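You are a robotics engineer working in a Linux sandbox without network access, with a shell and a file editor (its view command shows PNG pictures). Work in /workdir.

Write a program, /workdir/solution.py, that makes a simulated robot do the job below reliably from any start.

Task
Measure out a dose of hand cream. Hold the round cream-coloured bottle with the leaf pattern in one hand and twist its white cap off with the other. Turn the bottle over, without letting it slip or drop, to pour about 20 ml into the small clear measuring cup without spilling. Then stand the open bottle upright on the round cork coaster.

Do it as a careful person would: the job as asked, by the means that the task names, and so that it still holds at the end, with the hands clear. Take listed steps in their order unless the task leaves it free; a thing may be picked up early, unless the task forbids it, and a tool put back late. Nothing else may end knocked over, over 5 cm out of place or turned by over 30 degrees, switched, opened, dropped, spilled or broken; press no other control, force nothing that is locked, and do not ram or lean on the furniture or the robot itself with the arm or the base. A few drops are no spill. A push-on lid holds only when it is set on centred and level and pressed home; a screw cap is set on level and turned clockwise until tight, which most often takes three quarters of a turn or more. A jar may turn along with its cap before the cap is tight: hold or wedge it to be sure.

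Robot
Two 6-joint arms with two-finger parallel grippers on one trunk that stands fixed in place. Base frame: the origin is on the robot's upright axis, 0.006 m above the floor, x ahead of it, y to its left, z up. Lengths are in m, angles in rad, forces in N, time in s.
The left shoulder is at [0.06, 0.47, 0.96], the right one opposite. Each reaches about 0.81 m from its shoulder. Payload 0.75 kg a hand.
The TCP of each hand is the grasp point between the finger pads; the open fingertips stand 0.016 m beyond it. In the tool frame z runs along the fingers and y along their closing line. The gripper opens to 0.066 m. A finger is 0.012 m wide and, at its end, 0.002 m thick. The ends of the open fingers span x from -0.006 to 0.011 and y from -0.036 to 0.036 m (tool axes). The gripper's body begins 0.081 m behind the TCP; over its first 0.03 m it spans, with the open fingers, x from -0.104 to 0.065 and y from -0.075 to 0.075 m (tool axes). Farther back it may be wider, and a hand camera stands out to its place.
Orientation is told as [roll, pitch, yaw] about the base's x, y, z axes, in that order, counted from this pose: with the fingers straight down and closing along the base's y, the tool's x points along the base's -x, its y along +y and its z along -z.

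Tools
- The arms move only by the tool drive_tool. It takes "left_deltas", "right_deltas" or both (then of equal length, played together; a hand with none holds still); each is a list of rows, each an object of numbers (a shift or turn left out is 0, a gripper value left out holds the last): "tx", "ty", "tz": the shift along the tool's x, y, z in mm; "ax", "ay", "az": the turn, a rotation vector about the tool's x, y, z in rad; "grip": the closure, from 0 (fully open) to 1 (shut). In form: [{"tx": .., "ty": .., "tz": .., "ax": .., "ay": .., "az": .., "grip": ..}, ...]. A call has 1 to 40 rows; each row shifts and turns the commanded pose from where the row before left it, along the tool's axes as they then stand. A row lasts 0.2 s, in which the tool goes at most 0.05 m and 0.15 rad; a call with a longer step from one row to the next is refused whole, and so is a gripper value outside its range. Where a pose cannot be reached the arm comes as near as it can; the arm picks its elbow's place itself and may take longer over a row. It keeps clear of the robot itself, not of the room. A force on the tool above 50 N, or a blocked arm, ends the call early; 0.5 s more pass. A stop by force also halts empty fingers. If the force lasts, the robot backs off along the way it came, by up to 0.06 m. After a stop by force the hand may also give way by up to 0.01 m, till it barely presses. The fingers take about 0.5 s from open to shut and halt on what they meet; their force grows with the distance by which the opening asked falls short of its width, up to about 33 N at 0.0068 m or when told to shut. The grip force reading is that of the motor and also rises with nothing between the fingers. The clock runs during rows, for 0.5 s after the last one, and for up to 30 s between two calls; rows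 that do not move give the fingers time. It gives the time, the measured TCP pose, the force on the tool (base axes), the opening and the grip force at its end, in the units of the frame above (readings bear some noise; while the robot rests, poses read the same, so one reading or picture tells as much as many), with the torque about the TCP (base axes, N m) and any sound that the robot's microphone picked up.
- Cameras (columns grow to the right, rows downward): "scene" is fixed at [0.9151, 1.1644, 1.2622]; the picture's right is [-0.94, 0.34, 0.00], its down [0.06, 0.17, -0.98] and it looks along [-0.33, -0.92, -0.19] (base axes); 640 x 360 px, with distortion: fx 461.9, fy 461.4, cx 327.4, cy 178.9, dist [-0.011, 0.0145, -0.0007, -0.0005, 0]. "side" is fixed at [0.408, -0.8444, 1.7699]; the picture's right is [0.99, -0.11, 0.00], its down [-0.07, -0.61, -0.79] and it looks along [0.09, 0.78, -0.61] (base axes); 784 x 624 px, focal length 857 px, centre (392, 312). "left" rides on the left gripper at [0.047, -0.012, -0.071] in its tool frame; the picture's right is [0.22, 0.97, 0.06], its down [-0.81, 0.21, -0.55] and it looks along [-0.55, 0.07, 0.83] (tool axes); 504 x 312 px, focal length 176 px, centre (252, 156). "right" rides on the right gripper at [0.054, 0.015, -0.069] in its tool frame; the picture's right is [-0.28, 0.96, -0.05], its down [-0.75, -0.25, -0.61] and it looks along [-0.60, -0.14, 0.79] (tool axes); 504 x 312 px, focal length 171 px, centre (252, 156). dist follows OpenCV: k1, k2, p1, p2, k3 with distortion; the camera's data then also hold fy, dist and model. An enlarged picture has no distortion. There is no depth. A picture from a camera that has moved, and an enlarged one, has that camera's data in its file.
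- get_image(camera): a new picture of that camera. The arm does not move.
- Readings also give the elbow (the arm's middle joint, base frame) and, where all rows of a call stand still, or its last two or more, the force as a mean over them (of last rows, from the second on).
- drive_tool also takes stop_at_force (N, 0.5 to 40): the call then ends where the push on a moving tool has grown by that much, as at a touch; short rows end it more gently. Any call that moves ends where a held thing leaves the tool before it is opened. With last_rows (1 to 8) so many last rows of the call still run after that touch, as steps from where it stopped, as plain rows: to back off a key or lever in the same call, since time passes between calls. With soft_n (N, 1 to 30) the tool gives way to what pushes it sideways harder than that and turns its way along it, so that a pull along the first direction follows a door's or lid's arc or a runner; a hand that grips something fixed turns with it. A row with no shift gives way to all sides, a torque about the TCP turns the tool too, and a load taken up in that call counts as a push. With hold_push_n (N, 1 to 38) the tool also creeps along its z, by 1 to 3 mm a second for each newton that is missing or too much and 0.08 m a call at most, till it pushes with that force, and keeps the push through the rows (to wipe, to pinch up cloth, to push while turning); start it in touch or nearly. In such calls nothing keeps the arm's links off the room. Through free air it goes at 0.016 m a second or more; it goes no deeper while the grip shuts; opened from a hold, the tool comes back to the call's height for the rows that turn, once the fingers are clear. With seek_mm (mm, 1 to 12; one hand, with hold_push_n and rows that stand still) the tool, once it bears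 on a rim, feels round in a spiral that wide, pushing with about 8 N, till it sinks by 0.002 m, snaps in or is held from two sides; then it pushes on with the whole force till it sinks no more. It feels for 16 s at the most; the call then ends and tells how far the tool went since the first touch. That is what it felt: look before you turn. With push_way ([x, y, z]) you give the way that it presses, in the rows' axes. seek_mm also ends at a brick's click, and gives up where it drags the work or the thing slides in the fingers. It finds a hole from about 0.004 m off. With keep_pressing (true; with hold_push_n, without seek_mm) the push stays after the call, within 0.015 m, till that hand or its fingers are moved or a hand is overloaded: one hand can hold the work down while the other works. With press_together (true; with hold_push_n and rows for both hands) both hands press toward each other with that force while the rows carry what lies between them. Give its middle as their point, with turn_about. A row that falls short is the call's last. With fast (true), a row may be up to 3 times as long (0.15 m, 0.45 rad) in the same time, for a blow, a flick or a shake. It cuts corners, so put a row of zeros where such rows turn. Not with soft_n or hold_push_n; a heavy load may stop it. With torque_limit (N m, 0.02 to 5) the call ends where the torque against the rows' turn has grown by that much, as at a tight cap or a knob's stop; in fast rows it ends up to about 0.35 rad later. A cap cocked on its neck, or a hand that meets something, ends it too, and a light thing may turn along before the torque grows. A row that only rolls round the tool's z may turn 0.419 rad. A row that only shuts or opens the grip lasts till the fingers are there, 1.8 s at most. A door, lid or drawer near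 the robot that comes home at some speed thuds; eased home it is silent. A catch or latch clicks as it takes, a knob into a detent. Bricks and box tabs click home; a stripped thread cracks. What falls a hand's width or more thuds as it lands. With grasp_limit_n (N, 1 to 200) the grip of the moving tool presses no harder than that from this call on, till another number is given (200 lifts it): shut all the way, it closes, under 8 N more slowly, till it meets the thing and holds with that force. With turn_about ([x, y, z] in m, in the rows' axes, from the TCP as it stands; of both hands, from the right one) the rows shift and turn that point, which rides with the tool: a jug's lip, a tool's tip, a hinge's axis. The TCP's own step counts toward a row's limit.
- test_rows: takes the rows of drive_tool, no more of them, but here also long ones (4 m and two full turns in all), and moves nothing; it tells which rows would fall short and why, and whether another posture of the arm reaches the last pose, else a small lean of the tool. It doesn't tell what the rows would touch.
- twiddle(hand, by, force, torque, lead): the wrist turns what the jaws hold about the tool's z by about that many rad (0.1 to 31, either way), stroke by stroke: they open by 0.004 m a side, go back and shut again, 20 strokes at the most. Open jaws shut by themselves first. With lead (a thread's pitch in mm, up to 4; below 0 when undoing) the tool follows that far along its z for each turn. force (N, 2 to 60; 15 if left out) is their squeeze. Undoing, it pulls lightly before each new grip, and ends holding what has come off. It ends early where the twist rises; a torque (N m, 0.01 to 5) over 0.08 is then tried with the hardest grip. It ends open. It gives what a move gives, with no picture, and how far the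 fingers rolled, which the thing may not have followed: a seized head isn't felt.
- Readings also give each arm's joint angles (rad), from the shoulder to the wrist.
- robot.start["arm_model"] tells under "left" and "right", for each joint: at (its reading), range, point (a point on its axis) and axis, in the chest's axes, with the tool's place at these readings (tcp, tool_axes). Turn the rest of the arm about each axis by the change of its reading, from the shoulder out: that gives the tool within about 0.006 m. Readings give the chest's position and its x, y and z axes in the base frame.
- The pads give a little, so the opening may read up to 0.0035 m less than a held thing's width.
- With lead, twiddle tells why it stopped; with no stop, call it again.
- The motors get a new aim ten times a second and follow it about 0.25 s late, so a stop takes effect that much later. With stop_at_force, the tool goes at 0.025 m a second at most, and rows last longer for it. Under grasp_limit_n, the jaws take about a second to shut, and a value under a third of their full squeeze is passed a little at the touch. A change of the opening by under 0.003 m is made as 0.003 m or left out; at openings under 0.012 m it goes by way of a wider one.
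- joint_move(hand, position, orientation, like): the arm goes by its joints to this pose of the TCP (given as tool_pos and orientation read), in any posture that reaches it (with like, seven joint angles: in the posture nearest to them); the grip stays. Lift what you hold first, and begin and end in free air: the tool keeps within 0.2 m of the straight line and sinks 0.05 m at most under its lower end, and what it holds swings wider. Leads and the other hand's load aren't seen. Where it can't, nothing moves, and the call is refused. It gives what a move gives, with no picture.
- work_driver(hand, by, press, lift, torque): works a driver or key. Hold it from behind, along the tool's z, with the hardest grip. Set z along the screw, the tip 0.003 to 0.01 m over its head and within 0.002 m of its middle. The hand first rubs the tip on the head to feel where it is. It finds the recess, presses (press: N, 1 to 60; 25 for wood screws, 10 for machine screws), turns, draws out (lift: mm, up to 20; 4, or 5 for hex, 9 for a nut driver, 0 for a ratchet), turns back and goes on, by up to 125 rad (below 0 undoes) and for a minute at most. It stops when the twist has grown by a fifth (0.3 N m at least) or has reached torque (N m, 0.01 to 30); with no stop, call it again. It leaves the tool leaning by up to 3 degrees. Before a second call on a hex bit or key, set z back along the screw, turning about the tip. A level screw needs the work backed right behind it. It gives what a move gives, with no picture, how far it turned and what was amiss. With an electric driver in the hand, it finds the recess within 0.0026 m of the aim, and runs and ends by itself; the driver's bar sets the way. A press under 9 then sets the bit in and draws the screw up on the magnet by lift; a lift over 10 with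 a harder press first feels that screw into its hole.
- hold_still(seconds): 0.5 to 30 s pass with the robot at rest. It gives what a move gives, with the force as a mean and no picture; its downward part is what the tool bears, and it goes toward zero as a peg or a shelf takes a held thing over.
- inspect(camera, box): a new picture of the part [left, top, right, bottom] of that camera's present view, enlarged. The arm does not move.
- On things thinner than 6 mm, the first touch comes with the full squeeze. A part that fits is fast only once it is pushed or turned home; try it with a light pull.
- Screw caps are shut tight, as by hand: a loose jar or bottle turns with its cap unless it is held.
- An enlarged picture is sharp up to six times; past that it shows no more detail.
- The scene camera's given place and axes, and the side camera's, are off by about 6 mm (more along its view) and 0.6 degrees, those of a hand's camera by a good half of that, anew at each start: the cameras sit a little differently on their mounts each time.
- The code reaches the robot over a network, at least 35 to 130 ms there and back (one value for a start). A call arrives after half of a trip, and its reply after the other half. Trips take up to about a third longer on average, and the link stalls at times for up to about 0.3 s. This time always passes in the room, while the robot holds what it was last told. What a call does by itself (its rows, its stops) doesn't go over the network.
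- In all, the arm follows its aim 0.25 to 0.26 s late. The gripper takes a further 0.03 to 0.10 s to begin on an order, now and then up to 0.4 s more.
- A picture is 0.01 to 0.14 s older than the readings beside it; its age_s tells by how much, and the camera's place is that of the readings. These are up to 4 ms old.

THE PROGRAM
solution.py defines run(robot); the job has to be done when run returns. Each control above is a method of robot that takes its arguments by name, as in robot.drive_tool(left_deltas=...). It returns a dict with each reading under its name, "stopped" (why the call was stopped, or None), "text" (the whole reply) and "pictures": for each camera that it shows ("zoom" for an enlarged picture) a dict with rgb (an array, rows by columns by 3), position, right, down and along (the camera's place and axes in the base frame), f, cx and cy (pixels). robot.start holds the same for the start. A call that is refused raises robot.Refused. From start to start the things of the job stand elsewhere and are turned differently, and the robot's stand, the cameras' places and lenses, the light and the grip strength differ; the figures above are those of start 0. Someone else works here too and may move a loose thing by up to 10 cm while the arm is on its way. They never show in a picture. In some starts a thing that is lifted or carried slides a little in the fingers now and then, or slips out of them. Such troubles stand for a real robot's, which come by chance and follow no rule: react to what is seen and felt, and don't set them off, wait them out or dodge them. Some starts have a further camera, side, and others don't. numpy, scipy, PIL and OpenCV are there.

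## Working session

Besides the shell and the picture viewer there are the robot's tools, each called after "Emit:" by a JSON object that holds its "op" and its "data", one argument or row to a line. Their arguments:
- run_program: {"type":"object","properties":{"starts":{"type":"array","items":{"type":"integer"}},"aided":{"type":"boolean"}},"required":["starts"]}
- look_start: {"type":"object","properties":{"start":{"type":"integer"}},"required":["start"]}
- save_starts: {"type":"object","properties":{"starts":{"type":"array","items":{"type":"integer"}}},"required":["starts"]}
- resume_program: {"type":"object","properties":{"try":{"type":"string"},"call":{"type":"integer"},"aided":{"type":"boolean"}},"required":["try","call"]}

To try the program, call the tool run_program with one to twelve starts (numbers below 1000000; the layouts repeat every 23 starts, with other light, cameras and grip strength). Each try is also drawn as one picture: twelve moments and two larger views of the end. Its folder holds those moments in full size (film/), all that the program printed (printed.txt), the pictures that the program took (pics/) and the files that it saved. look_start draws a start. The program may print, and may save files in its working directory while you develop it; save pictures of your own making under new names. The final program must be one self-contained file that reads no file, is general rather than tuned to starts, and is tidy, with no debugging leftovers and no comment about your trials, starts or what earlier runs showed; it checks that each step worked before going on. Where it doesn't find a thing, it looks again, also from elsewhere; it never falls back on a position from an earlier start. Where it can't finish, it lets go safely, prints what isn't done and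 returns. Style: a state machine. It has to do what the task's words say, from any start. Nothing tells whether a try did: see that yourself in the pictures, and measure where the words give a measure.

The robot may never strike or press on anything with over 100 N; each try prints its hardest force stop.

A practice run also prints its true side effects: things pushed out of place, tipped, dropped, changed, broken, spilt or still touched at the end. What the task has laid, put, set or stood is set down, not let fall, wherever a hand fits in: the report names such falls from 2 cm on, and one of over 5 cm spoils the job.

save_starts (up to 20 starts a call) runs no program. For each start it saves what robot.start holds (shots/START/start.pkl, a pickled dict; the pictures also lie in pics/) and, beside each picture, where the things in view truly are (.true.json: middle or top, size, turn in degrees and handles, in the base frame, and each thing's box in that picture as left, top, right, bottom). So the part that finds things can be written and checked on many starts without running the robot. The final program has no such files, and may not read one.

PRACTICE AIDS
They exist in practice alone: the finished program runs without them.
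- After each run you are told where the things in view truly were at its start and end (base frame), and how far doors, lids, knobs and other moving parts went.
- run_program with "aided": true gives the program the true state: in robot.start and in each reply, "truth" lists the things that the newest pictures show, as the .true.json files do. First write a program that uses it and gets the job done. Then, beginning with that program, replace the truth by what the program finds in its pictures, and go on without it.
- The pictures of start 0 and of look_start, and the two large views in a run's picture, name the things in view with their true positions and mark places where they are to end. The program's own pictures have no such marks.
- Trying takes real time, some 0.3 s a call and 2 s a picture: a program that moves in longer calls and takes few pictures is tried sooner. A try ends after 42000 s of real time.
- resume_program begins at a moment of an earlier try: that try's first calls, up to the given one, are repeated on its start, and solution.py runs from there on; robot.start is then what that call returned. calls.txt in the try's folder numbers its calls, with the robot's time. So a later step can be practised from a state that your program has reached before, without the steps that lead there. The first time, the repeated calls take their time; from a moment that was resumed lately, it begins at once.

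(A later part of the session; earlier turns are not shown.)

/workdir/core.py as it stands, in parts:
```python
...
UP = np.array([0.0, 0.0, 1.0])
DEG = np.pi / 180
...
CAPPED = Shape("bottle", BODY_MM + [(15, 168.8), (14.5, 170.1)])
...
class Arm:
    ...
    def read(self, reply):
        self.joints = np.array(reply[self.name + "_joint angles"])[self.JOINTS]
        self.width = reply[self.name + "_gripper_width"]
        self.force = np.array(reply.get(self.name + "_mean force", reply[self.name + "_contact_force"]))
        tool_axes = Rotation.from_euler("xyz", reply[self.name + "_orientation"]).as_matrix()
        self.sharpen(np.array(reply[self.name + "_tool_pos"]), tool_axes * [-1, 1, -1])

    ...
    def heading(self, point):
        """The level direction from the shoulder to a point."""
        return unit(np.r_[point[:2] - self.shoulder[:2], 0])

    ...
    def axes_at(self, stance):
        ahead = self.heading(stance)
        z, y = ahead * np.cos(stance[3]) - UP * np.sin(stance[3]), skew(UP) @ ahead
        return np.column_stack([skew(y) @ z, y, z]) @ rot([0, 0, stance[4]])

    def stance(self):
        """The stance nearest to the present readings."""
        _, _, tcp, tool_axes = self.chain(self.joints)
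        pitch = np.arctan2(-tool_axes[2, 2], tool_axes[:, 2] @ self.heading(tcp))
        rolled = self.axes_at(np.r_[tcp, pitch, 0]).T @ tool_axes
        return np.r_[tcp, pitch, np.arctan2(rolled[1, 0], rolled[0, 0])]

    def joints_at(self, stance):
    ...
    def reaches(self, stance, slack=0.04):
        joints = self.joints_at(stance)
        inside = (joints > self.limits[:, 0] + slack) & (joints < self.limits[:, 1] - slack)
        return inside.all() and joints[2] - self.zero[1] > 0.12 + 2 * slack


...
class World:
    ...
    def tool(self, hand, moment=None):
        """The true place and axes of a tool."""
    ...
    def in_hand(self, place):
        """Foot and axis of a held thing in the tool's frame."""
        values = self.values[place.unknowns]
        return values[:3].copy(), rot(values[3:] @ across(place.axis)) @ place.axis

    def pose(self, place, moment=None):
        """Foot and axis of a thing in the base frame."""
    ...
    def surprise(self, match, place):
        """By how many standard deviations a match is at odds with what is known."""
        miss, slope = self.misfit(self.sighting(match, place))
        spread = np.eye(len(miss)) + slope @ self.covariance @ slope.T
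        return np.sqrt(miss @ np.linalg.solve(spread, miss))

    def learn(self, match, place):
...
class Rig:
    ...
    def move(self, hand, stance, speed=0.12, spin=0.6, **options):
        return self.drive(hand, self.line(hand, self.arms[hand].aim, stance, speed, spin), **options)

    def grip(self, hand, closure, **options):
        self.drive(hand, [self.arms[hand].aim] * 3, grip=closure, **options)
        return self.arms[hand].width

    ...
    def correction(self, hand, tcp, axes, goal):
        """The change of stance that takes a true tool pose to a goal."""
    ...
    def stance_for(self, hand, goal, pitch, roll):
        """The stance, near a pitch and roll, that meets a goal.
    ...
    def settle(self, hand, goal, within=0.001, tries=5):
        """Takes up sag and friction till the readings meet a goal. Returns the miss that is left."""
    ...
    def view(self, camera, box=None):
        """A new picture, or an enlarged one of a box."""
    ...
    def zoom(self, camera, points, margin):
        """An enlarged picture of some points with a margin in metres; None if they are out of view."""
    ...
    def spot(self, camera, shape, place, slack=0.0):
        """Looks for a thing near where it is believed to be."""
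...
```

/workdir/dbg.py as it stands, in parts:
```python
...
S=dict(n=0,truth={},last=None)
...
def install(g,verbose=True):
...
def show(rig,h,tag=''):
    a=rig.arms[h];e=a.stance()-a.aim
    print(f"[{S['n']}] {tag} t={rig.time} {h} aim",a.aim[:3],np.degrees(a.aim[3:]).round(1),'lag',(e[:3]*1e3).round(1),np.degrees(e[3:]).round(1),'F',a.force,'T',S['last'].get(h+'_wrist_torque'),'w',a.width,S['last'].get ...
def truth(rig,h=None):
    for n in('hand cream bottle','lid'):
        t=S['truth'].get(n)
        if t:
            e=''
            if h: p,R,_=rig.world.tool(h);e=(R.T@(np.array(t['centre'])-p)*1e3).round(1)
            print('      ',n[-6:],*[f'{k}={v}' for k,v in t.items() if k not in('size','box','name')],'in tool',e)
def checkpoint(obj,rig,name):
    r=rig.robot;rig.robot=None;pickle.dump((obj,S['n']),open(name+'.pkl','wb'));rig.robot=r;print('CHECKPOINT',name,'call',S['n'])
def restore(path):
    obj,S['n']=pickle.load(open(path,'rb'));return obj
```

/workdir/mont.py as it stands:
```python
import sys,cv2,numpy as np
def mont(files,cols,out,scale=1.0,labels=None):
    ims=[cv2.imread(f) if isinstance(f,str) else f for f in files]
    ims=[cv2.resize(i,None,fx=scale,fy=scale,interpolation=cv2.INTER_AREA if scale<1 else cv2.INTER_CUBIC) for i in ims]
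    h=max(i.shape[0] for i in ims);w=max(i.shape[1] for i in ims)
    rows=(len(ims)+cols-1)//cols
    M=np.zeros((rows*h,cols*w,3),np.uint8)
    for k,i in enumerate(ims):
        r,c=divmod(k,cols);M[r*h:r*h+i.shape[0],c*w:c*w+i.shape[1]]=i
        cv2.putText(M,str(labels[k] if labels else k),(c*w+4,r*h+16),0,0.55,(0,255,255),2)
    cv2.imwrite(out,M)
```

```bash
cd /workdir && cat src/e_rig.py dbg.py solution.py sd.py
```

```text
# ---------------------------------------------------------------------------- moving and looking

class Rig:
    """Moves the arms and takes pictures, in calibrated coordinates."""

    def __init__(self, robot):
        self.robot, self.pictures = robot, dict(robot.start["pictures"])
        self.time = robot.start["time_s"]
        self.arms = {name: Arm(name, robot.start) for name in HANDS}
        self.world = World(self.arms, self.pictures)
        self.fixed_cameras = [name for name in self.pictures if name not in HANDS]

    def call(self, control, **arguments):
        reply = getattr(self.robot, control)(**arguments)
        self.time = reply.get("time_s", self.time)
        for arm in self.arms.values():
            if arm.name + "_joint angles" in reply:
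                arm.read(reply)
        return reply

    def jump(self, hand, stance):
        """Goes to a stance given outright, so that the commanded pose is known."""
        arm = self.arms[hand]
        orientation = Rotation.from_matrix(arm.axes_at(stance) * [-1, 1, -1]).as_euler("xyz")
        self.call("joint_move", hand=hand, position=stance[:3].tolist(), orientation=orientation.tolist())
        arm.aim = stance

    def drive(self, hand, stances, grip=None, **options):
        """One row to each stance. Returns why the arm was stopped, if it was."""
        arm = self.arms[hand]
        for first in range(0, len(stances), 40):
            rows = []
            for stance in stances[first:first + 40]:
                axes = arm.axes_at(arm.aim)
                turn = Rotation.from_matrix(axes.T @ arm.axes_at(stance)).as_rotvec()
                step = np.r_[1000 * (stance - arm.aim)[:3] @ axes, turn]
                rows.append(dict(zip(("tx", "ty", "tz", "ax", "ay", "az"), step.tolist())))
                arm.aim = stance
            if grip is not None:
                rows[0]["grip"] = grip
            stopped = self.call("drive_tool", **{hand + "_deltas": rows}, **options)["stopped"]
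            if stopped:
                arm.aim = arm.stance()
                return stopped
        return None

    def line(self, hand, start, end, speed=0.12, spin=0.6):
        """The stances of a straight move, eased in and out, one for each row."""
        arm, change = self.arms[hand], end - start
        turn = norm(change[3:]) + angle(arm.heading(start), arm.heading(end))
        count = int(np.ceil(max(norm(change[:3]) / speed, turn / spin) / 0.2 + 1e-9))
        steps = np.r_[0.5, np.ones(count - 1), 0.5] if count > 1 else np.ones(1)
        return [start + change * part for part in np.cumsum(steps) / steps.sum()]

    def move(self, hand, stance, speed=0.12, spin=0.6, **options):
        return self.drive(hand, self.line(hand, self.arms[hand].aim, stance, speed, spin), **options)

    def grip(self, hand, closure, **options):
        self.drive(hand, [self.arms[hand].aim] * 3, grip=closure, **options)
        return self.arms[hand].width

    def tool_at(self, hand, stance):
        """The true place and axes that the tool has when its readings are those of a stance."""
        arm = self.arms[hand]
        return self.world.tool(hand, {hand: (arm.joints_at(stance), arm.loaded)})[:2]

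    def correction(self, hand, tcp, axes, goal):
        """The change of stance that takes a true tool pose to a goal."""
        point, target, direction, wanted = goal
        turn = np.zeros(2)
        pivots = np.column_stack([skew(UP) @ self.arms[hand].heading(tcp), axes[:, 2]])
        if direction is not None:
            slope = -skew(axes @ direction) @ pivots
            turn = np.linalg.solve(slope.T @ slope + 0.02 * np.eye(2), slope.T @ (wanted - axes @ direction))
        return np.r_[target - tcp - rot(pivots @ turn) @ axes @ point, turn]

    def stance_for(self, hand, goal, pitch, roll):
        """The stance, near a pitch and roll, that meets a goal.

        A goal is a point in the tool's frame and its target in the base frame, then a direction in
        the tool's frame and the one wanted of it (or None twice, to keep pitch and roll).
        """
        stance = np.r_[goal[1], pitch, roll]
        stance[:3] -= self.arms[hand].axes_at(stance) @ goal[0]
        for _ in range(8):
            change = self.correction(hand, *self.tool_at(hand, stance), goal)
            stance = stance + change
            if norm(change) < 3e-4:
                break
        return stance

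    def settle(self, hand, goal, within=0.001, tries=5):
        """Takes up sag and friction till the readings meet a goal. Returns the miss that is left."""
        arm = self.arms[hand]
        for attempt in range(tries + 1):
            change = self.correction(hand, *self.world.tool(hand)[:2], goal)
            if attempt == tries or ((np.abs(change[:3]) < within).all() and norm(change[3:]) < 0.8 * DEG):
                return change[:3]
            self.move(hand, arm.aim + change * (0.9 if attempt < 2 else 0.7), speed=0.04)

    def lens(self, camera, moment=None):
        return Lens(self.pictures[camera], *self.world.camera(camera, moment)[:2])

    def view(self, camera, box=None):
        """A new picture, or an enlarged one of a box."""
        if box is None:
            picture = self.call("get_image", camera=camera)["pictures"][camera]
        else:
            picture = self.call("inspect", camera=camera, box=box)["pictures"]["zoom"]
        if camera in HANDS:
            (eye, axes), (mount, mount_axes) = picture_pose(picture), self.world.mounts[camera]
            self.arms[camera].sharpen(eye - axes @ mount_axes.T @ mount, axes @ mount_axes.T)
        return View(picture, *self.world.camera(camera)[:2], camera, self.world.now())

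    def zoom(self, camera, points, margin):
        """An enlarged picture of some points with a margin in metres; None if they are out of view."""
        lens = self.lens(camera)
        pixels = lens.project(points)
        if lens.inside(pixels).mean() < 0.3:
            return None
        pixels = np.clip(pixels, 0, lens.size)
        low, high = pixels.min(0), pixels.max(0)
        half = np.maximum((high - low) / 2 + margin * lens.pixels_per_metre(points.mean(0)), lens.size / 12)
        half = np.minimum(half, lens.size / 2)
        middle = np.clip((low + high) / 2, half, lens.size - half)
        return self.view(camera, np.round(np.r_[middle - half, middle + half]).astype(int).tolist())

    def spot(self, camera, shape, place, slack=0.0):
        """Looks for a thing near where it is believed to be."""
        foot, axis, _ = self.world.pose(place)
        sideways, depth, turn = self.world.doubt(camera, place)
        reach = 3 * sideways + 0.005 + slack
        view = self.zoom(camera, self.lens(camera).contour(shape, foot, axis)[0], reach)
        if view is None:
            return Match(None, shape, foot, axis)
        scale = (2.5 * depth + slack) / norm(foot - view.eye)
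        tilt = 1e-4 if shape.kind == "finger" else max(turn, 0.02)
        return view.fit(shape, *view.search(shape, foot, axis, reach, 2 * turn, min(scale, 0.3)), tilt)

    def calibrate_fingers(self, hand):
        """Ties a hand's camera to its open fingertips."""
        found = 0
        for side in (-1, 1):
            place = self.world.held(hand, [0, side * self.arms[hand].width / 2, 0], UP, 0.0002, 0.003)
            match = self.spot(hand, Fingertip(side, self.world.tool(hand)[1]), place)
            if match.seen > 0.7 and self.world.surprise(match, place) < 8:
                self.world.learn(match, place)
                found += 1
        return found == 2
"""development-only hooks: logging, overlays, checkpoints"""
import pickle,os,time,numpy as np,cv2
np.set_printoptions(precision=4,suppress=True,linewidth=220)
S=dict(n=0,truth={},last=None)
NM={'bottle':'hand cream bottle','cup':'measuring cup','coaster':'cork coaster'}
def install(g,verbose=True):
    Rig,View,World=g['Rig'],g['View'],g['World']
    os.makedirs('dbg',exist_ok=True)
    call=Rig.call
    def call2(self,control,**k):
        r=call(self,control,**k);S['n']+=1;S['last']=r
        if 'truth' in r: S['truth']={t['name']:t for t in r['truth']}
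        if r['stopped']: print(f"[{S['n']}] STOPPED",control,r['stopped'])
        for l in r['text'].split('\n'):
            if any(w in l for w in('short','sound','heard','microphone')): print(f"[{S['n']}] TEXT",l)
        return r
    Rig.call=call2
    spot=Rig.spot
    def spot2(self,camera,shape,place,*a,**k):
        d=self.world.doubt(camera,place);f=self.world.pose(place)[0]
        m=spot(self,camera,shape,place,*a,**k)
        if m.view is None: print('   spot',camera,shape.kind,'out of view');return m
        s=self.world.surprise(m,place) if m.evidence is not None else -1
        print(f"   [{S['n']}] spot {camera} {shape.kind} share {m.share:.2f} seen {m.seen:.2f} surprise {s:.1f} doubt {d[0]*1e3:.1f} moved",((m.foot-f)*1e3).round(1))
        overlay(m,f'{m.seen:.2f} s{s:.1f}');return m
    Rig.spot=spot2
def overlay(m,txt=''):
    im=m.view.rgb[...,::-1].copy()
    for u in m.view.contour(m.shape,m.foot,m.axis)[1]:
        if np.abs(u).max()<5000: cv2.circle(im,tuple(np.round(u*8).astype(int)),7,(0,255,0),-1,cv2.LINE_AA,3)
    cv2.putText(im,txt,(4,im.shape[0]-6),0,.6,(0,255,255),2)
    cv2.imwrite(f"dbg/{S['n']:03d}_{m.view.camera}_{m.shape.kind}.jpg",im)
def show(rig,h,tag=''):
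    a=rig.arms[h];e=a.stance()-a.aim
    print(f"[{S['n']}] {tag} t={rig.time} {h} aim",a.aim[:3],np.degrees(a.aim[3:]).round(1),'lag',(e[:3]*1e3).round(1),np.degrees(e[3:]).round(1),'F',a.force,'T',S['last'].get(h+'_wrist_torque'),'w',a.width,S['last'].get(h+'_gripper_force'),'q',a.joints[3:].round(2))
def truth(rig,h=None):
    for n in('hand cream bottle','lid'):
        t=S['truth'].get(n)
        if t:
            e=''
            if h: p,R,_=rig.world.tool(h);e=(R.T@(np.array(t['centre'])-p)*1e3).round(1)
            print('      ',n[-6:],*[f'{k}={v}' for k,v in t.items() if k not in('size','box','name')],'in tool',e)
def checkpoint(obj,rig,name):
    r=rig.robot;rig.robot=None;pickle.dump((obj,S['n']),open(name+'.pkl','wb'));rig.robot=r;print('CHECKPOINT',name,'call',S['n'])
def restore(path):
    obj,S['n']=pickle.load(open(path,'rb'));return obj
import sys; sys.path.insert(0,'/workdir')
import core,dbg,time
from core import *
from dbg import show,truth
dbg.install(vars(core))
def run(robot):
    rig=Rig(robot);W=rig.world;T={t['name']:t for t in robot.start['truth']}
    th={k:(s,W.standing(np.array(T[dbg.NM[k]]['centre']),.01)) for k,s in(('bottle',CAPPED),('cup',CUP),('coaster',COASTER))}
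    def look(cam,ks=th):
        for k in ks:
            m=rig.spot(cam,*th[k])
            if m.seen>.5 and m.share>.7 and W.surprise(m,th[k][1])<10: W.learn(m,th[k][1])
    look('scene')
    B=W.pose(th['bottle'][1])[0]
    for h,s in(('left',1),('right',-1)):
        a=rig.arms[h];print(a.zero,a.lengths,a.joints,a.joints_at(a.stance()))
        rig.jump(h,np.r_[a.shoulder+a.heading(B)*.3+UP*.3,60*DEG,0])
        print(rig.calibrate_fingers(h));look(h)
        rig.move(h,np.r_[a.shoulder+a.heading(B)*.42+UP*.22,30*DEG,s*100*DEG]);look(h)
        rig.move(h,np.r_[a.shoulder+a.heading(B)*.36+UP*.2,50*DEG,0]);look(h)
        print(np.degrees(W.values[W.offsets[h]]),W.values[W.mount_errors[h]])
    print('table',W.table,[W.pose(p)[0] for s,p in th.values()],[W.values[s] for s in W.sizes.values()])
    h='right';a=rig.arms[h];al=20*DEG;up=np.array([-np.cos(al),0,-np.sin(al)])
    def goal(back): return (np.array([.003,0,back]),W.pose(th['bottle'][1])[0]+UP*.08,up,UP)
    for back in(.12,.06):
        rig.move(h,rig.stance_for(h,goal(back),al,0));show(rig,h);print(rig.settle(h,goal(back),.002 if back>.1 else .001));show(rig,h)
        look(h,['bottle','cup'])
    dbg.checkpoint((rig,th),rig,'pre')
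    for back in(.035,.02,.003):
        rig.move(h,a.aim+rig.correction(h,*W.tool(h)[:2],goal(back)),speed=.04);print(rig.settle(h,goal(back),tries=0),rig.settle(h,goal(back),tries=2));show(rig,h);truth(rig,h)
    look(h,['bottle']);look('left',['bottle'])
    rig.grip(h,1);show(rig,h);truth(rig,h)
    rig.spot(h,*th['bottle']);rig.spot('left',*th['bottle']);rig.spot('scene',*th['bottle']);truth(rig,h)
    p,R,_=W.tool(h);held=W.held(h,R.T@(W.pose(th['bottle'][1])[0]-p),R.T@UP);a.loaded=True
    for dz in(.01,.01,.03):
        rig.move(h,a.aim+[0,0,dz,0,0],speed=.04);show(rig,h);truth(rig,h)
    for c in(h,'left','scene'): rig.spot(c,CAPPED,held);truth(rig,h)
    dbg.checkpoint((rig,th,held),rig,'lift')
    rig.move(h,a.aim+[0,0,.05,0,0],speed=.04)
    for r in(45,90,135,170,90,0):
        rig.move(h,np.r_[a.aim[:4],r*DEG]);rig.spot(h,CAPPED,held);rig.spot('scene',CAPPED,held);show(rig,h);truth(rig,h)
import sys,glob,os,cv2
from mont import mont
d=sorted(glob.glob('runs/*'),key=os.path.getmtime)[-1] if len(sys.argv)<2 or sys.argv[1]=='-' else sorted(glob.glob('runs/'+sys.argv[1]))[0]
fs=sorted(glob.glob(d+'/dbg/*'+(sys.argv[5] if len(sys.argv)>5 else '')+'*.jpg'))
lo,hi=(int(sys.argv[2]),int(sys.argv[3])) if len(sys.argv)>3 else (0,9999)
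fs=[f for f in fs if lo<=int(os.path.basename(f).split('_')[0])<=hi]
cols=int(sys.argv[4]) if len(sys.argv)>4 else 4;w=min(504,1800//cols)
ims=[cv2.imread(f) for f in fs];ims=[cv2.resize(i,None,fx=(k:=min(w/i.shape[1],w*.62/i.shape[0])),fy=k,interpolation=cv2.INTER_AREA) for i in ims]
mont(ims,cols,'v/a.png',labels=[os.path.basename(f)[:-4] for f in fs]);print(d,len(fs))
```

View /workdir/start0/pics/000_side.png

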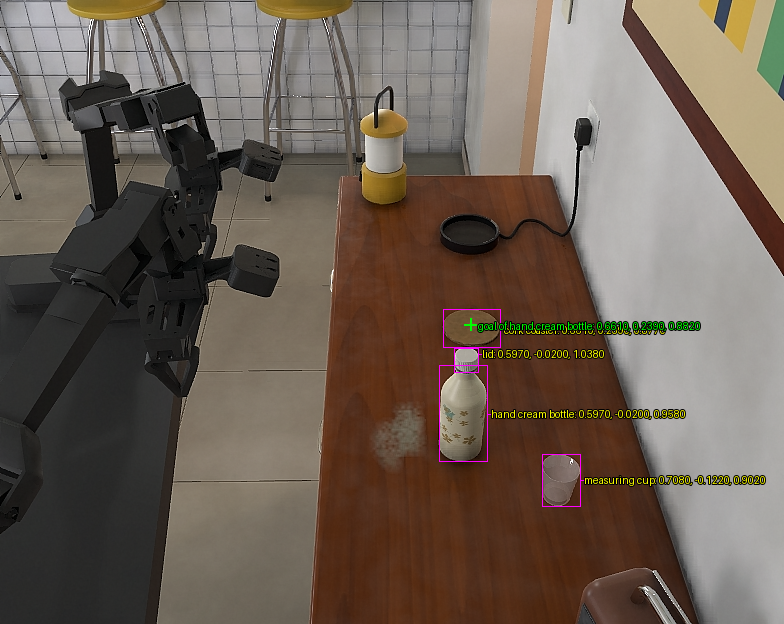

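```bash
cd /workdir && ls runs/008_start1 runs/008_start1/film && cat runs/008_start1/printed.txt | tail -90 && cat tab.py && python3 tab.py | head -40
```

```text
runs/008_start1:
calls.txt
dbg
film
film.png
lift.pkl
pics
pre.pkl
printed.txt
solution.py

runs/008_start1/film:
00_0s.png
01_6s.png
02_12s.png
03_21s.png
04_26s.png
05_32s.png
06_32s.png
07_37s.png
08_44s.png
09_51s.png
10_59s.png
11_63s.png
   [24] spot right bottle share 0.98 seen 0.98 surprise 1.4 doubt 4.2 moved [1.2 1.2 4. ]
   spot right cup out of view
   [25] spot right coaster share 0.98 seen 0.47 surprise 0.9 doubt 2.4 moved [ 0.3  1.7 -2.7]
   [27] spot right bottle share 0.99 seen 0.99 surprise 0.8 doubt 1.9 moved [-0.8 -0.9  0.8]
   [28] spot right cup share 1.00 seen 1.00 surprise 0.5 doubt 1.4 moved [-0.7 -0.3 -0.1]
   [29] spot right coaster share 0.58 seen 0.58 surprise 0.7 doubt 1.5 moved [-0.3  0.3 -0.8]
[ 0.0408  0.0145 -0.0032  0.8235 -0.7148 -1.9403] [-0.0031  0.0012 -0.006  -0.0057  0.0011  0.0024]
table 0.8756810983572402 [array([ 0.474 , -0.0307,  0.8757]), array([ 0.6211, -0.157 ,  0.8757]), array([0.7026, 0.1192, 0.8757])] [array([0.0025]), array([0.0007]), array([0.0009]), array([0.])]
[30]  t=23.9 right aim [ 0.3961 -0.112   0.999 ] [20.6  1.2] lag [-1.6 -0.1 -1.8] [0.8 0.1] F [2.5 0.9 6.5] T [-0.34, 0.25, 0.04] w 0.066 0.0 q [-0.   -0.3   0.03]
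[-0.0001 -0.0001  0.0012]
[31]  t=24.6 right aim [ 0.3978 -0.1122  1.0007] [19.9  1.1] lag [-1.8  0.4 -2.9] [0.7 0.2] F [1.4 0.2 7. ] T [-0.36, 0.31, 0.06] w 0.066 0.0 q [ 0.01 -0.32  0.01]
   [32] spot right bottle share 0.91 seen 0.66 surprise 0.7 doubt 2.8 moved [0.  1.  1.3]
   [33] spot right cup share 0.97 seen 0.97 surprise 1.1 doubt 1.3 moved [-0.   1.2 -0.5]
[34]  t=26.2 right aim [ 0.4353 -0.0699  0.9794] [20.5  1.3] lag [-3.9 -2.4 -7. ] [0.9 0. ] F [-10.5  -9.4   0.7] T [0.34, -0.25, -0.05] w 0.066 0.1 q [-0.   -0.32  0.03]
[-0.0005 -0.0005  0.001 ]
[38]  t=29.4 right aim [ 0.4394 -0.0688  0.9888] [19.2  1.3] lag [ -3.5  -0.8 -10.4] [ 1.5 -0.2] F [-8.8 -7.4  0. ] T [0.05, -0.01, -0.06] w 0.066 0.3 q [-0.02 -0.32  0.03]
   [39] spot right bottle share 0.91 seen 0.65 surprise 2.4 doubt 1.0 moved [-1.   0.5 -0.7]
   [40] spot right cup share 1.00 seen 0.64 surprise 0.8 doubt 0.9 moved [ 0.1  0.1 -0.5]
CHECKPOINT pre call 40
[-0.0008  0.0013 -0.003 ] [-0.0009  0.0003  0.0002]
[43]  t=32.7 right aim [ 0.4523 -0.0497  0.9782] [19.4  1.2] lag [-0.4 -3.3 -8. ] [1.2 0.1] F [-4.7 -6.1  3.7] T [-0.12, 0.17, -0.05] w 0.066 0.1 q [-0.   -0.31  0.03]
       bottle centre=[0.473, -0.033, 0.962] yaw=-23.0 tilt=0 foot_top_z=[0.878, 1.046] in tool [-2.4  0.6 29.5]
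       lid centre=[0.473, -0.033, 1.041] yaw=-23.0 tilt=0 foot_top_z=[1.033, 1.049] in tool [-76.6   0.7   2.4]
[ 0.0018  0.0009 -0.0001] [ 0.0005 -0.0008  0.0001]
[45]  t=34.9 right aim [ 0.4627 -0.0384  0.9731] [19.4  1. ] lag [-2.6 -3.3 -7.9] [1.  0.3] F [-10.1 -10.3   2. ] T [0.32, -0.28, -0.08] w 0.066 0.0 q [ 0.01 -0.31  0.01]
       bottle centre=[0.473, -0.033, 0.962] yaw=-23.0 tilt=0 foot_top_z=[0.878, 1.046] in tool [-2.3 -1.1 14.7]
       lid centre=[0.473, -0.033, 1.041] yaw=-23.0 tilt=0 foot_top_z=[1.033, 1.049] in tool [-76.6  -1.2 -12.1]
[ 0.0009 -0.0011  0.0003] [-0.0003 -0.0006  0.0001]
[48]  t=38.0 right aim [ 0.4757 -0.0299  0.968 ] [19.7  1.1] lag [-3.7 -0.5 -8.6] [0.8 0.1] F [-7.5 -6.2  1.5] T [0.25, -0.18, -0.06] w 0.066 0.1 q [-0.02 -0.29  0.04]
       bottle centre=[0.473, -0.033, 0.962] yaw=-23.0 tilt=0 foot_top_z=[0.878, 1.046] in tool [-2.2 -0.4 -2.7]
       lid centre=[0.473, -0.033, 1.041] yaw=-23.0 tilt=0 foot_top_z=[1.033, 1.049] in tool [-76.5  -0.4 -29.7]
   [49] spot right bottle share 0.93 seen 0.67 surprise 0.9 doubt 0.8 moved [-0.8 -0.4 -0.7]
   [50] spot left bottle share 0.91 seen 0.91 surprise 1.7 doubt 0.9 moved [-1.4 -0.   2.2]
[51]  t=39.6 right aim [ 0.4757 -0.0299  0.968 ] [19.7  1.1] lag [-3.  -1.4 -8.5] [0.8 0.2] F [-6.26 -5.53  2.92] T [-0.01, 0.14, -0.03] w 0.0547 30.6 q [-0.01 -0.29  0.03]
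       bottle centre=[0.475, -0.034, 0.962] yaw=-24.0 tilt=0 foot_top_z=[0.878, 1.046] in tool [-2.2 -1.3 -1.7]
       lid centre=[0.475, -0.034, 1.041] yaw=-24.0 tilt=0 foot_top_z=[1.033, 1.049] in tool [-76.4  -1.3 -28.7]
   [52] spot right bottle share 0.74 seen 0.54 surprise 6.5 doubt 0.7 moved [3.7 0.9 2. ]
   [53] spot left bottle share 0.91 seen 0.91 surprise 2.4 doubt 0.8 moved [ 1.3 -1.9  1.7]
   [54] spot scene bottle share 0.82 seen 0.82 surprise 3.8 doubt 0.8 moved [ 4.4 -9.6 -2.4]
       bottle centre=[0.475, -0.034, 0.962] yaw=-24.0 tilt=0 foot_top_z=[0.878, 1.046] in tool [-2.2 -1.1 -2.2]
       lid centre=[0.475, -0.034, 1.041] yaw=-24.0 tilt=0 foot_top_z=[1.033, 1.049] in tool [-76.4  -1.1 -29.1]
[55]  t=41.0 right aim [ 0.4757 -0.0299  0.978 ] [19.7  1.1] lag [ -2.5  -0.9 -18.4] [1.3 0.2] F [-0.9 -3.3 -4.8] T [0.36, -0.42, 0.05] w 0.0547 30.5 q [-0.01 -0.27  0.03]
       bottle centre=[0.475, -0.034, 0.962] yaw=-24.0 tilt=0 foot_top_z=[0.878, 1.046] in tool [-1.9 -1.3 -2.4]
       lid centre=[0.476, -0.033, 1.042] yaw=-24.0 tilt=0 foot_top_z=[1.033, 1.05] in tool [-77.4  -1.3 -29.1]
[56]  t=42.2 right aim [ 0.4757 -0.0299  0.988 ] [19.7  1.1] lag [ -2.6  -1.1 -28.1] [2.4 0.2] F [-0.5 -1.2 -9.2] T [0.46, -0.43, -0.02] w 0.0547 30.3 q [-0.01 -0.24  0.03]
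       bottle centre=[0.475, -0.034, 0.962] yaw=-24.0 tilt=1 foot_top_z=[0.878, 1.047] in tool [-1.7 -1.3 -2.2]
       lid centre=[0.476, -0.033, 1.042] yaw=-24.0 tilt=1 foot_top_z=[1.033, 1.05] in tool [-76.6  -1.3 -30.3]
[57]  t=43.8 right aim [ 0.4757 -0.0299  1.018 ] [19.7  1.1] lag [ -2.3   0.1 -39.4] [4.1 0.1] F [  1.   -0.2 -13. ] T [0.33, -0.33, 0.07] w 0.0547 30.3 q [-0.04 -0.14  0.05]
       bottle centre=[0.475, -0.033, 0.981] yaw=-23.0 tilt=3 foot_top_z=[0.895, 1.067] in tool [-1.7 -1.6 -2.8]
       lid centre=[0.478, -0.03, 1.06] yaw=-23.0 tilt=3 foot_top_z=[1.052, 1.069] in tool [-75.9  -1.6 -30.2]
   [58] spot right bottle share 0.78 seen 0.57 surprise 1.4 doubt 5.0 moved [5.9 3.2 1.2]
       bottle centre=[0.475, -0.033, 0.981] yaw=-23.0 tilt=3 foot_top_z=[0.895, 1.067] in tool [-1.7 -1.2 -2.7]
       lid centre=[0.478, -0.03, 1.061] yaw=-23.0 tilt=3 foot_top_z=[1.052, 1.069] in tool [-76.9  -1.2 -30.3]
   [59] spot left bottle share 0.92 seen 0.92 surprise 0.8 doubt 5.2 moved [ 2.1 -1.1  2.2]
       bottle centre=[0.475, -0.033, 0.981] yaw=-23.0 tilt=3 foot_top_z=[0.895, 1.067] in tool [-1.7 -1.2 -2.7]
       lid centre=[0.478, -0.03, 1.061] yaw=-23.0 tilt=3 foot_top_z=[1.052, 1.069] in tool [-76.9  -1.2 -30.3]
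   [60] spot scene bottle share 0.92 seen 0.92 surprise 1.6 doubt 5.2 moved [ 5.  -8.2 -1.6]
       bottle centre=[0.475, -0.033, 0.981] yaw=-24.0 tilt=3 foot_top_z=[0.895, 1.067] in tool [-1.7 -1.2 -2.7]
       lid centre=[0.478, -0.03, 1.061] yaw=-24.0 tilt=3 foot_top_z=[1.052, 1.069] in tool [-76.9  -1.2 -30.3]
CHECKPOINT lift call 60
   [63] spot right bottle share 0.82 seen 0.60 surprise 1.0 doubt 5.0 moved [ 5.3  0.1 -0.9]
   [64] spot scene bottle share 0.89 seen 0.89 surprise 0.7 doubt 5.2 moved [ 2.5 -2.3 -1.4]
[64]  t=48.5 right aim [ 0.4757 -0.0299  1.068 ] [19.7 45. ] lag [ -0.4   1.9 -38.8] [ 4.1 -0.4] F [ 1.5  4.3 -8.6] T None w 0.0547 None q [0.3  0.01 0.48]
       bottle centre=[0.477, -0.031, 1.031] yaw=-38.0 tilt=40 foot_top_z=[0.945, 1.117] in tool [-1.8 -0.1 -2.5]
       lid centre=[0.512, -0.07, 1.091] yaw=-38.0 tilt=40 foot_top_z=[1.075, 1.108] in tool [-76.5  -1.3 -30.1]
   [66] spot right bottle share 0.81 seen 0.59 surprise 0.9 doubt 5.0 moved [ 3.7 -0.9 -3.2]
   [67] spot scene bottle share 0.81 seen 0.81 surprise 0.5 doubt 5.3 moved [ 1.2 -0.3 -0.9]
[67]  t=50.9 right aim [ 0.4757 -0.0299  1.068 ] [19.7 90. ] lag [ -0.2   1.7 -38.9] [ 4.1 -0.5] F [ 0.5  6.  -8.1] T None w 0.0547 None q [0.69 0.01 0.87]
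       bottle centre=[0.478, -0.032, 1.03] yaw=-70.0 tilt=81 foot_top_z=[0.987, 1.074] in tool [-1.7  0.7 -2.1]
       lid centre=[0.514, -0.101, 1.043] yaw=-70.0 tilt=81 foot_top_z=[1.027, 1.059] in tool [-75.3   0.5 -30.4]
   [69] spot right bottle share 0.95 seen 0.71 surprise 1.5 doubt 5.0 moved [ 2.6  1.6 -6.2]
   [70] spot scene bottle share 0.83 seen 0.83 surprise 0.8 doubt 5.3 moved [-2.1  1.6 -3.6]
[70]  t=53.4 right aim [ 0.4757 -0.0299  1.068 ] [ 19.7 135. ] lag [  0.2   1.7 -37.6] [ 3.8 -0.2] F [ 0.5  6.4 -5. ] T None w 0.0547 None q [1.09 0.01 1.26]
       bottle centre=[0.478, -0.033, 1.031] yaw=136.0 tilt=117 foot_top_z=[0.958, 1.104] in tool [-0.4  1.5 -2.9]
       lid centre=[0.485, -0.103, 0.994] yaw=136.0 tilt=117 foot_top_z=[0.974, 1.015] in tool [-75.    0.6 -30.2]
   [72] spot right bottle share 0.90 seen 0.66 surprise 1.2 doubt 5.0 moved [ 1.1  3.2 -4.9]
   [73] spot scene bottle share 0.83 seen 0.83 surprise 0.6 doubt 5.4 moved [-2.6  2.1 -2.3]
[73]  t=55.7 right aim [ 0.4757 -0.0299  1.068 ] [ 19.7 170. ] lag [  0.7   1.1 -37.9] [ 3.7 -0.3] F [ 2.4  5.5 -5.5] T None w 0.0547 None q [1.4  0.   1.56]
       bottle centre=[0.478, -0.033, 1.03] yaw=124.0 tilt=135 foot_top_z=[0.942, 1.119] in tool [ 0.8  0.3 -2.6]
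       lid centre=[0.451, -0.082, 0.974] yaw=124.0 tilt=135 foot_top_z=[0.954, 0.994] in tool [-73.5   0.1 -29.9]
   [75] spot right bottle share 0.78 seen 0.58 surprise 0.9 doubt 5.0 moved [ 3.8 -0.6 -3.2]
   [76] spot scene bottle share 0.81 seen 0.81 surprise 0.5 doubt 5.3 moved [ 1.2 -0.4 -1.1]
[76]  t=59.1 right aim [ 0.4757 -0.0299  1.068 ] [19.7 90. ] lag [  0.6   1.3 -37.1] [3.7 0.5] F [ 4.5  6.4 -6.8] T None w 0.0547 None q [0.72 0.01 0.86]
       bottle centre=[0.478, -0.032, 1.032] yaw=-70.0 tilt=82 foot_top_z=[0.989, 1.074] in tool [-0.8  1.  -2.5]
       lid centre=[0.515, -0.102, 1.044] yaw=-70.0 tilt=82 foot_top_z=[1.027, 1.06] in tool [-76.    1.2 -30.1]
   [78] spot right bottle share 0.76 seen 0.56 surprise 1.2 doubt 5.0 moved [5.7 2.8 1.3]
   [79] spot scene bottle share 0.87 seen 0.87 surprise 1.6 doubt 5.2 moved [ 4.8 -7.5 -1. ]
[79]  t=63.0 right aim [ 0.4757 -0.0299  1.068 ] [19.7  0. ] lag [ -0.3   2.  -38.2] [4.  0.1] F [ 5.7  5.9 -7.3] T None w 0.0547 None q [-0.08  0.01  0.09]
       bottle centre=[0.477, -0.031, 1.032] yaw=-23.0 tilt=3 foot_top_z=[0.947, 1.118] in tool [-1.5 -2.3 -2.8]
       lid centre=[0.479, -0.027, 1.112] yaw=-23.0 tilt=3 foot_top_z=[1.103, 1.12] in tool [-76.8  -2.3 -30.4]
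import pickle,json,os,numpy as np
for s in sorted(map(int,os.listdir('shots'))):
    if s<40: continue
    d=pickle.load(open(f'shots/{s}/start.pkl','rb'))
    t={x['name']:x for x in json.load(open(f'shots/{s}/pics/000_scene.true.json'))['things']}
    print(s,s%23,'scene',d['pictures']['scene']['position'].round(2), d['pictures']['scene']['rgb'].shape, 'side', d['pictures']['side']['position'].round(2) if 'side' in d['pictures'] else None, d['pictures']['left']['rgb'].shape,d['pictures']['left']['f'])
    print('     ',' | '.join(f"{k[:8]} {v.get('centre')} {v.get('size') if k!='lid' or 1 else ''}" for k,v in t.items() if k in('hand cream bottle','measuring cup','cork coaster','lid')))
100 8 scene [0.59 0.75 1.26] (360, 640, 3) side [ 0.55 -0.3   1.83] (312, 504, 3) 201.5
      hand cre [0.616, 0.055, 0.958] [0.06, 0.06, 0.168] | measurin [0.593, -0.271, 0.902] [0.048, 0.047, 0.055] | cork coa [0.577, 0.204, 0.877] [0.094, 0.094, 0.005] | lid [0.616, 0.055, 1.038] [0.03, 0.03, 0.016]
257 4 scene [ 0.49 -0.7   1.41] (360, 640, 3) side [ 0.68 -0.13  1.83] (312, 504, 3) 186.1
      hand cre [0.589, -0.041, 0.963] [0.06, 0.06, 0.168] | measurin [0.602, -0.164, 0.907] [0.048, 0.047, 0.055] | cork coa [0.665, 0.179, 0.881] [0.094, 0.094, 0.005] | lid [0.589, -0.041, 1.042] [0.03, 0.03, 0.016]
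1003 14 scene [ 0.21 -0.78  1.33] (360, 640, 3) side [ 0.53 -0.09  1.88] (312, 504, 3) 179.8
      hand cre [0.444, 0.052, 0.967] [0.06, 0.06, 0.168] | measurin [0.569, -0.252, 0.911] [0.048, 0.047, 0.055] | cork coa [0.674, 0.059, 0.886] [0.094, 0.094, 0.005] | lid [0.444, 0.052, 1.047] [0.03, 0.03, 0.016]
4567 13 scene [0.61 0.71 1.35] (360, 640, 3) side [ 0.6  -0.28  1.84] (312, 504, 3) 194.2
      hand cre [0.631, -0.007, 0.966] [0.06, 0.06, 0.168] | measurin [0.567, -0.21, 0.909] [0.048, 0.047, 0.055] | cork coa [0.718, 0.139, 0.884] [0.094, 0.094, 0.005] | lid [0.631, -0.007, 1.045] [0.03, 0.03, 0.016]
9999 17 scene [0.33 0.94 1.23] (360, 640, 3) side [0.74 0.72 1.67] (312, 504, 3) 172.3
      hand cre [0.602, -0.06, 0.965] [0.06, 0.06, 0.168] | measurin [0.485, -0.261, 0.909] [0.048, 0.047, 0.055] | cork coa [0.704, 0.121, 0.884] [0.094, 0.094, 0.005] | lid [0.602, -0.06, 1.045] [0.03, 0.03, 0.016]
12345 17 scene [ 0.6  -0.78  1.4 ] (360, 640, 3) side [ 0.51 -0.35  1.83] (312, 504, 3) 183.9
      hand cre [0.602, -0.06, 0.965] [0.06, 0.06, 0.168] | measurin [0.485, -0.261, 0.909] [0.048, 0.047, 0.055] | cork coa [0.703, 0.121, 0.884] [0.094, 0.094, 0.005] | lid [0.602, -0.06, 1.045] [0.03, 0.03, 0.016]
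54321 18 scene [0.02 1.1  1.42] (360, 640, 3) side [ 0.53 -0.19  2.02] (312, 504, 3) 186.5
      hand cre [0.5, 0.299, 0.973] [0.06, 0.06, 0.168] | measurin [0.722, 0.143, 0.916] [0.048, 0.047, 0.055] | cork coa [0.681, 0.333, 0.891] [0.094, 0.094, 0.005] | lid [0.5, 0.299, 1.052] [0.03, 0.03, 0.016]
77777 14 scene [0.59 0.66 1.37] (360, 640, 3) side [ 0.06 -0.58  1.56] (312, 504, 3) 167.4
      hand cre [0.444, 0.052, 0.967] [0.06, 0.06, 0.168] | measurin [0.569, -0.252, 0.911] [0.048, 0.047, 0.055] | cork coa [0.674, 0.059, 0.886] [0.094, 0.094, 0.005] | lid [0.444, 0.052, 1.047] [0.03, 0.03, 0.016]
100001 20 scene [0.21 1.27 1.3 ] (360, 640, 3) side [0.75 1.   1.94] (312, 504, 3) 169.4
      hand cre [0.672, -0.086, 0.971] [0.06, 0.06, 0.168] | measurin [0.592, -0.113, 0.915] [0.048, 0.047, 0.055] | cork coa [0.518, 0.102, 0.889] [0.094, 0.094, 0.005]
222222 19 scene [0.85 1.22 1.31] (360, 640, 3) side [0.58 0.6  1.77] (312, 504, 3) 199.1
      hand cre [0.414, -0.102, 0.956] [0.06, 0.06, 0.168] | measurin [0.548, -0.217, 0.9] [0.048, 0.047, 0.055] | cork coa [0.68, -0.053, 0.874] [0.094, 0.094, 0.005] | lid [0.414, -0.102, 1.035] [0.03, 0.03, 0.016]
271828 14 scene [0.47 0.7  1.26] (360, 640, 3) side [ 0.29 -0.74  1.48] (312, 504, 3) 196.7
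      hand cre [0.444, 0.052, 0.967] [0.06, 0.06, 0.168] | measurin [0.569, -0.252, 0.911] [0.048, 0.047, 0.055] | cork coa [0.674, 0.059, 0.886] [0.094, 0.094, 0.005] | lid [0.444, 0.052, 1.047] [0.03, 0.03, 0.016]
314159 2 scene [0.72 0.94 1.39] (360, 640, 3) side [ 0.68 -0.01  2.11] (312, 504, 3) 183.2
      hand cre [0.463, -0.482, 0.963] [0.06, 0.06, 0.168] | measurin [0.756, -0.508, 0.906] [0.048, 0.047, 0.055] | cork coa [0.558, -0.392, 0.881] [0.094, 0.094, 0.005] | lid [0.463, -0.482, 1.042] [0.03, 0.03, 0.016]
333334 18 scene [0.13 0.76 1.39] (360, 640, 3) side [ 0.61 -0.03  2.03] (312, 504, 3) 198.5
      hand cre [0.5, 0.299, 0.973] [0.06, 0.06, 0.168] | measurin [0.722, 0.143, 0.916] [0.048, 0.047, 0.055] | cork coa [0.681, 0.333, 0.891] [0.094, 0.094, 0.005] | lid [0.5, 0.299, 1.052] [0.03, 0.03, 0.016]
456789 9 scene [0.55 1.14 1.31] (360, 640, 3) side [ 0.45 -0.73  1.89] (312, 504, 3) 177.0
      hand cre [0.488, 0.114, 0.96] [0.06, 0.06, 0.168] | measurin [0.572, -0.043, 0.904] [0.048, 0.047, 0.055] | cork coa [0.685, 0.077, 0.879] [0.094, 0.094, 0.005] | lid [0.488, 0.114, 1.04] [0.03, 0.03, 0.016]
500000 3 scene [0.72 0.99 1.54] (360, 640, 3) side [ 0.62 -0.19  1.97] (312, 504, 3) 191.1
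      hand cre [0.527, 0.127, 0.97] [0.06, 0.06, 0.168] | measurin [0.628, -0.15, 0.913] [0.048, 0.047, 0.055] | cork coa [0.742, 0.139, 0.888] [0.094, 0.094, 0.005] | lid [0.527, 0.127, 1.049] [0.03, 0.03, 0.016]
612345 16 scene [0.5  0.94 1.28] (360, 640, 3) side [ 0.28 -1.03  1.83] (312, 504, 3) 203.6
      hand cre [0.623, -0.408, 0.963] [0.06, 0.06, 0.168] | measurin [0.711, -0.358, 0.906] [0.048, 0.047, 0.055] | cork coa [0.581, -0.192, 0.881] [0.094, 0.094, 0.005] | lid [0.623, -0.408, 1.042] [0.03, 0.03, 0.016]
700007 2 scene [ 0.   -0.86  1.47] (360, 640, 3) side [ 0.7  -0.21  2.1 ] (312, 504, 3) 173.9
      hand cre [0.463, -0.482, 0.963] [0.06, 0.06, 0.168] | measurin [0.756, -0.508, 0.906] [0.048, 0.047, 0.055] | cork coa [0.558, -0.392, 0.881] [0.094, 0.094, 0.005] | lid [0.463, -0.482, 1.042] [0.03, 0.03, 0.016]
812346 9 scene [0.31 0.63 1.29] (360, 640, 3) side [0.71 0.05 1.86] (312, 504, 3) 173.6
      hand cre [0.488, 0.114, 0.96] [0.06, 0.06, 0.168] | measurin [0.572, -0.043, 0.904] [0.048, 0.047, 0.055] | cork coa [0.685, 0.077, 0.879] [0.094, 0.094, 0.005] | lid [0.488, 0.114, 1.04] [0.03, 0.03, 0.016]
900001 11 scene [0.63 0.91 1.42] (360, 640, 3) side [0.67 0.35 1.9 ] (312, 504, 3) 206.7
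      hand cre [0.636, -0.08, 0.972] [0.06, 0.06, 0.168] | measurin [0.501, -0.127, 0.916] [0.048, 0.047, 0.055] | cork coa [0.701, 0.085, 0.891] [0.094, 0.094, 0.005] | lid [0.636, -0.08, 1.052] [0.03, 0.03, 0.016]
999999 5 scene [0.74 0.92 1.45] (360, 640, 3) side [0.4  0.12 2.07] (312, 504, 3) 191.1
      hand cre [0.625, -0.26, 0.963] [0.06, 0.06, 0.168] | measurin [0.757, -0.367, 0.907] [0.048, 0.047, 0.055] | cork coa [0.602, -0.125, 0.881] [0.094, 0.094, 0.005] | lid [0.625, -0.26, 1.042] [0.03, 0.03, 0.016]
```

```bash
cd /workdir && python3 - <<'E'
s=open('dbg.py').read()
s=s.replace("""        if r['stopped']:""","""        if control in('drive_tool','joint_move','twiddle','hold_still'):
            with open('joints.txt','a') as f:
                for h,a in self.arms.items():
                    if h+'_deltas' in k: print(S['n'],int(h=='right'),int(a.loaded),*a.joints_at(a.aim).round(4),*a.joints.round(4),*a.force,file=f)
        if r['stopped']:""")
open('dbg.py','w').write(s)
E
cat > solution.py <<'E'
import sys; sys.path.insert(0,'/workdir')
import core,dbg,time
from core import *
from dbg import show,truth
dbg.install(vars(core))
def run(robot):
    rig,th,held=dbg.restore('/workdir/runs/008_start1/lift.pkl');rig.robot=robot;W=rig.world
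    P,Q='right','left';p,q=rig.arms[P],rig.arms[Q]
    def look(cam,shape=CAPPED):
        m=rig.spot(cam,shape,held)
        if m.seen>.5 and m.share>.7 and W.surprise(m,held)<10: W.learn(m,held)
    def go(h,goal,pitch,roll,**k):
        a=rig.arms[h];s=rig.stance_for(h,goal,pitch,roll);t=s+a.aim-a.stance();print('go',h,s,a.reaches(t));rig.move(h,t,**k)
    M=np.array([.43,.04,W.table+.19]);tilt=28*DEG
    ax=UP*np.cos(tilt)-q.heading(M)*np.sin(tilt)
    f,u=W.in_hand(held);g=(f+u*.162,M,u,ax)
    go(P,g,20*DEG,0);print(rig.settle(P,g,.004));show(rig,P);truth(rig,P)
    look(Q);look('scene')
    def goal(back):
        f,u,_=W.pose(held);return (np.array([0,0,back]),f+u*.162,UP,-u)
    def near(back,n=4):
        for i in range(n):
            g=goal(back);c=rig.correction(Q,*W.tool(Q)[:2],g)
            if np.abs(c[:3]).max()<.001:break
            rig.move(Q,q.aim+c*.9,speed=.04)
        print('near',back,i,c);show(rig,Q);truth(rig,Q)
    go(Q,goal(.085),62*DEG,0);show(rig,Q);look(Q);truth(rig,Q)
    go(Q,goal(.075),62*DEG,80*DEG);show(rig,Q);look(Q);truth(rig,Q)
    go(Q,goal(.06),62*DEG,165*DEG);near(.06);look(Q)
    near(.035);look(Q)
    near(.009);look(Q);look(P)
    for c in('scene','side'):rig.zoom(c,np.array([M]),.15)
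    dbg.checkpoint((rig,th,held),rig,'cap')
    rig.grip(Q,1);show(rig,Q);show(rig,P);truth(rig,Q)
    for i in range(6):
        rig.move(Q,q.aim+np.r_[-q.axes_at(q.aim)[:,2]*.003*55/360,0,-55*DEG]);show(rig,Q);show(rig,P);truth(rig,Q)
    for c in('scene','side'):rig.zoom(c,np.array([M]),.15)
    for i in range(3):
        rig.move(Q,q.aim+np.r_[-q.axes_at(q.aim)[:,2]*.012,0,0],speed=.04);show(rig,Q);show(rig,P);truth(rig,Q)
    for c in('scene','side'):rig.zoom(c,np.array([M]),.08)
    rig.view(Q);rig.view(P)
E
```

```text
(no output)
```

Emit:
{"op": "resume_program", "data": {
  "try": "008_start1",
  "call": 60,
  "aided": true
}}

```text
start 1: the program ran to its end; ended at 89 s after 44 calls; force stops 0; side effects: cream pump is still touched; cream pump/cap is still touched; picture: runs/009_start1/film.png
truly, at the start (base frame, m): hand cream bottle middle [0.473, -0.033, 0.962], turned -23.0 degrees; measuring cup middle [0.62, -0.16, 0.906], turned 147.0 degrees; cork coaster middle [0.703, 0.116, 0.88], turned 76.0 degrees; lid middle [0.473, -0.033, 1.041], turned -23.0 degrees
truly, at the end (base frame, m): hand cream bottle middle [0.464, 0.001, 0.989], turned -7.0 degrees; measuring cup middle [0.62, -0.16, 0.906], turned 147.0 degrees; cork coaster middle [0.703, 0.116, 0.88], turned 76.0 degrees; lid middle [0.428, 0.044, 1.076], turned -91.0 degrees; second sideboard drawer middle [0.524, 0.071, 0.74], slid to 0.0 (shut 0.0, open 0.288); third sideboard drawer middle [0.555, -0.353, 0.74], slid to 0.0 (shut 0.0, open 0.288)
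truly, parts that move: second sideboard drawer slides from 0 (shut) to 288 (open) mm: 0 at the start, 0 to 0 on the way, 0 at the end; third sideboard drawer slides from 0 (shut) to 288 (open) mm: 0 at the start, 0 to 0 on the way, 0 at the end
[ 0.01  0.08 -0.34]
       bottle centre=[0.467, -0.001, 0.991] yaw=-8.0 tilt=29 foot_top_z=[0.897, 1.084] in tool [-3.3 -6.9 82.2]
       lid centre=[0.44, 0.029, 1.062] yaw=-141.0 tilt=29 foot_top_z=[1.048, 1.077] in tool [-3.8 -2.1  0.6]
[95]  t=85.3 left aim [0.4333 0.027  1.0666] [  61.9 -117.1] lag [ 0.   0.2 -0.2] [0.1 1. ] F [-7.5  9.4 -4.9] T [-0.23, -0.24, -0.08] w 0.0278 31.0 q [-0.02  1.22  2.03]
[95]  t=85.3 right aim [0.4539 0.0139 1.0106] [ 26.5 -28.6] lag [ 11.1 -12.9 -24.3] [2.9 8.7] F [-0.5  0.2 -1.7] T [0.09, -0.29, 0.06] w 0.0576 31.2 q [-0.03  0.08 -0.31]
       bottle centre=[0.465, 0.0, 0.989] yaw=-7.0 tilt=30 foot_top_z=[0.896, 1.083] in tool [ 3.9 -4.  83.3]
       lid centre=[0.438, 0.032, 1.061] yaw=-92.0 tilt=31 foot_top_z=[1.043, 1.078] in tool [-2.1 -1.2  0.3]
[98]  t=86.7 left aim [0.4296 0.0313 1.0772] [  61.9 -117.1] lag [  1.   -2.2 -11.1] [0.9 0.6] F [-0.5  0.1 -4.8] T [-0.27, -0.35, -0.04] w 0.0278 30.8 q [-0.02  1.24  2.04]
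[98]  t=86.7 right aim [0.4539 0.0139 1.0106] [ 26.5 -28.6] lag [  8.7 -10.9 -24.6] [2.9 8.6] F [-0.5  1.7 -0.4] T [-0.08, -0.24, -0.03] w 0.0576 30.9 q [-0.04  0.08 -0.31]
       bottle centre=[0.462, 0.002, 0.989] yaw=-7.0 tilt=30 foot_top_z=[0.896, 1.083] in tool [ 4.5 -5.  82.9]
       lid centre=[0.435, 0.034, 1.06] yaw=-91.0 tilt=30 foot_top_z=[1.043, 1.078] in tool [-2.  -0.6  0.8]
[99]  t=87.8 left aim [0.426  0.0356 1.0878] [  61.9 -117.1] lag [  1.6  -2.8 -16.5] [1.6 0.5] F [ 3.2 -3.4 -6.7] T [-0.3, -0.23, -0.04] w 0.0278 30.2 q [-0.01  1.27  2.04]
[99]  t=87.8 right aim [0.4539 0.0139 1.0106] [ 26.5 -28.6] lag [  8.2 -10.4 -24.7] [2.9 8.8] F [-0.8  1.6 -0.1] T [-0.17, -0.09, 0.0] w 0.0576 31.3 q [-0.03  0.08 -0.31]
       bottle centre=[0.462, 0.003, 0.989] yaw=-7.0 tilt=30 foot_top_z=[0.895, 1.083] in tool [ 5.4 -7.1 89.3]
       lid centre=[0.432, 0.038, 1.066] yaw=-91.0 tilt=29 foot_top_z=[1.049, 1.083] in tool [-2.1 -0.8  0.1]
[100]  t=89.0 left aim [0.4223 0.0399 1.0984] [  61.9 -117.1] lag [  1.5  -1.6 -18. ] [2.  0.6] F [ 1.7 -1.9 -8. ] T [-0.22, -0.29, 0.01] w 0.0278 31.4 q [-0.02  1.29  2.04]
[100]  t=89.0 right aim [0.4539 0.0139 1.0106] [ 26.5 -28.6] lag [  9.3 -11.4 -24.8] [2.9 9.2] F [-0.4  0.2 -0.1] T [-0.13, 0.03, 0.02] w 0.0574 30.9 q [-0.03  0.08 -0.31]
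       bottle centre=[0.463, 0.002, 0.989] yaw=-7.0 tilt=30 foot_top_z=[0.895, 1.083] in tool [  8.4 -10.1 100.8]
       lid centre=[0.429, 0.043, 1.075] yaw=-91.0 tilt=29 foot_top_z=[1.058, 1.092] in tool [-1.9 -1.5  0.6]
```

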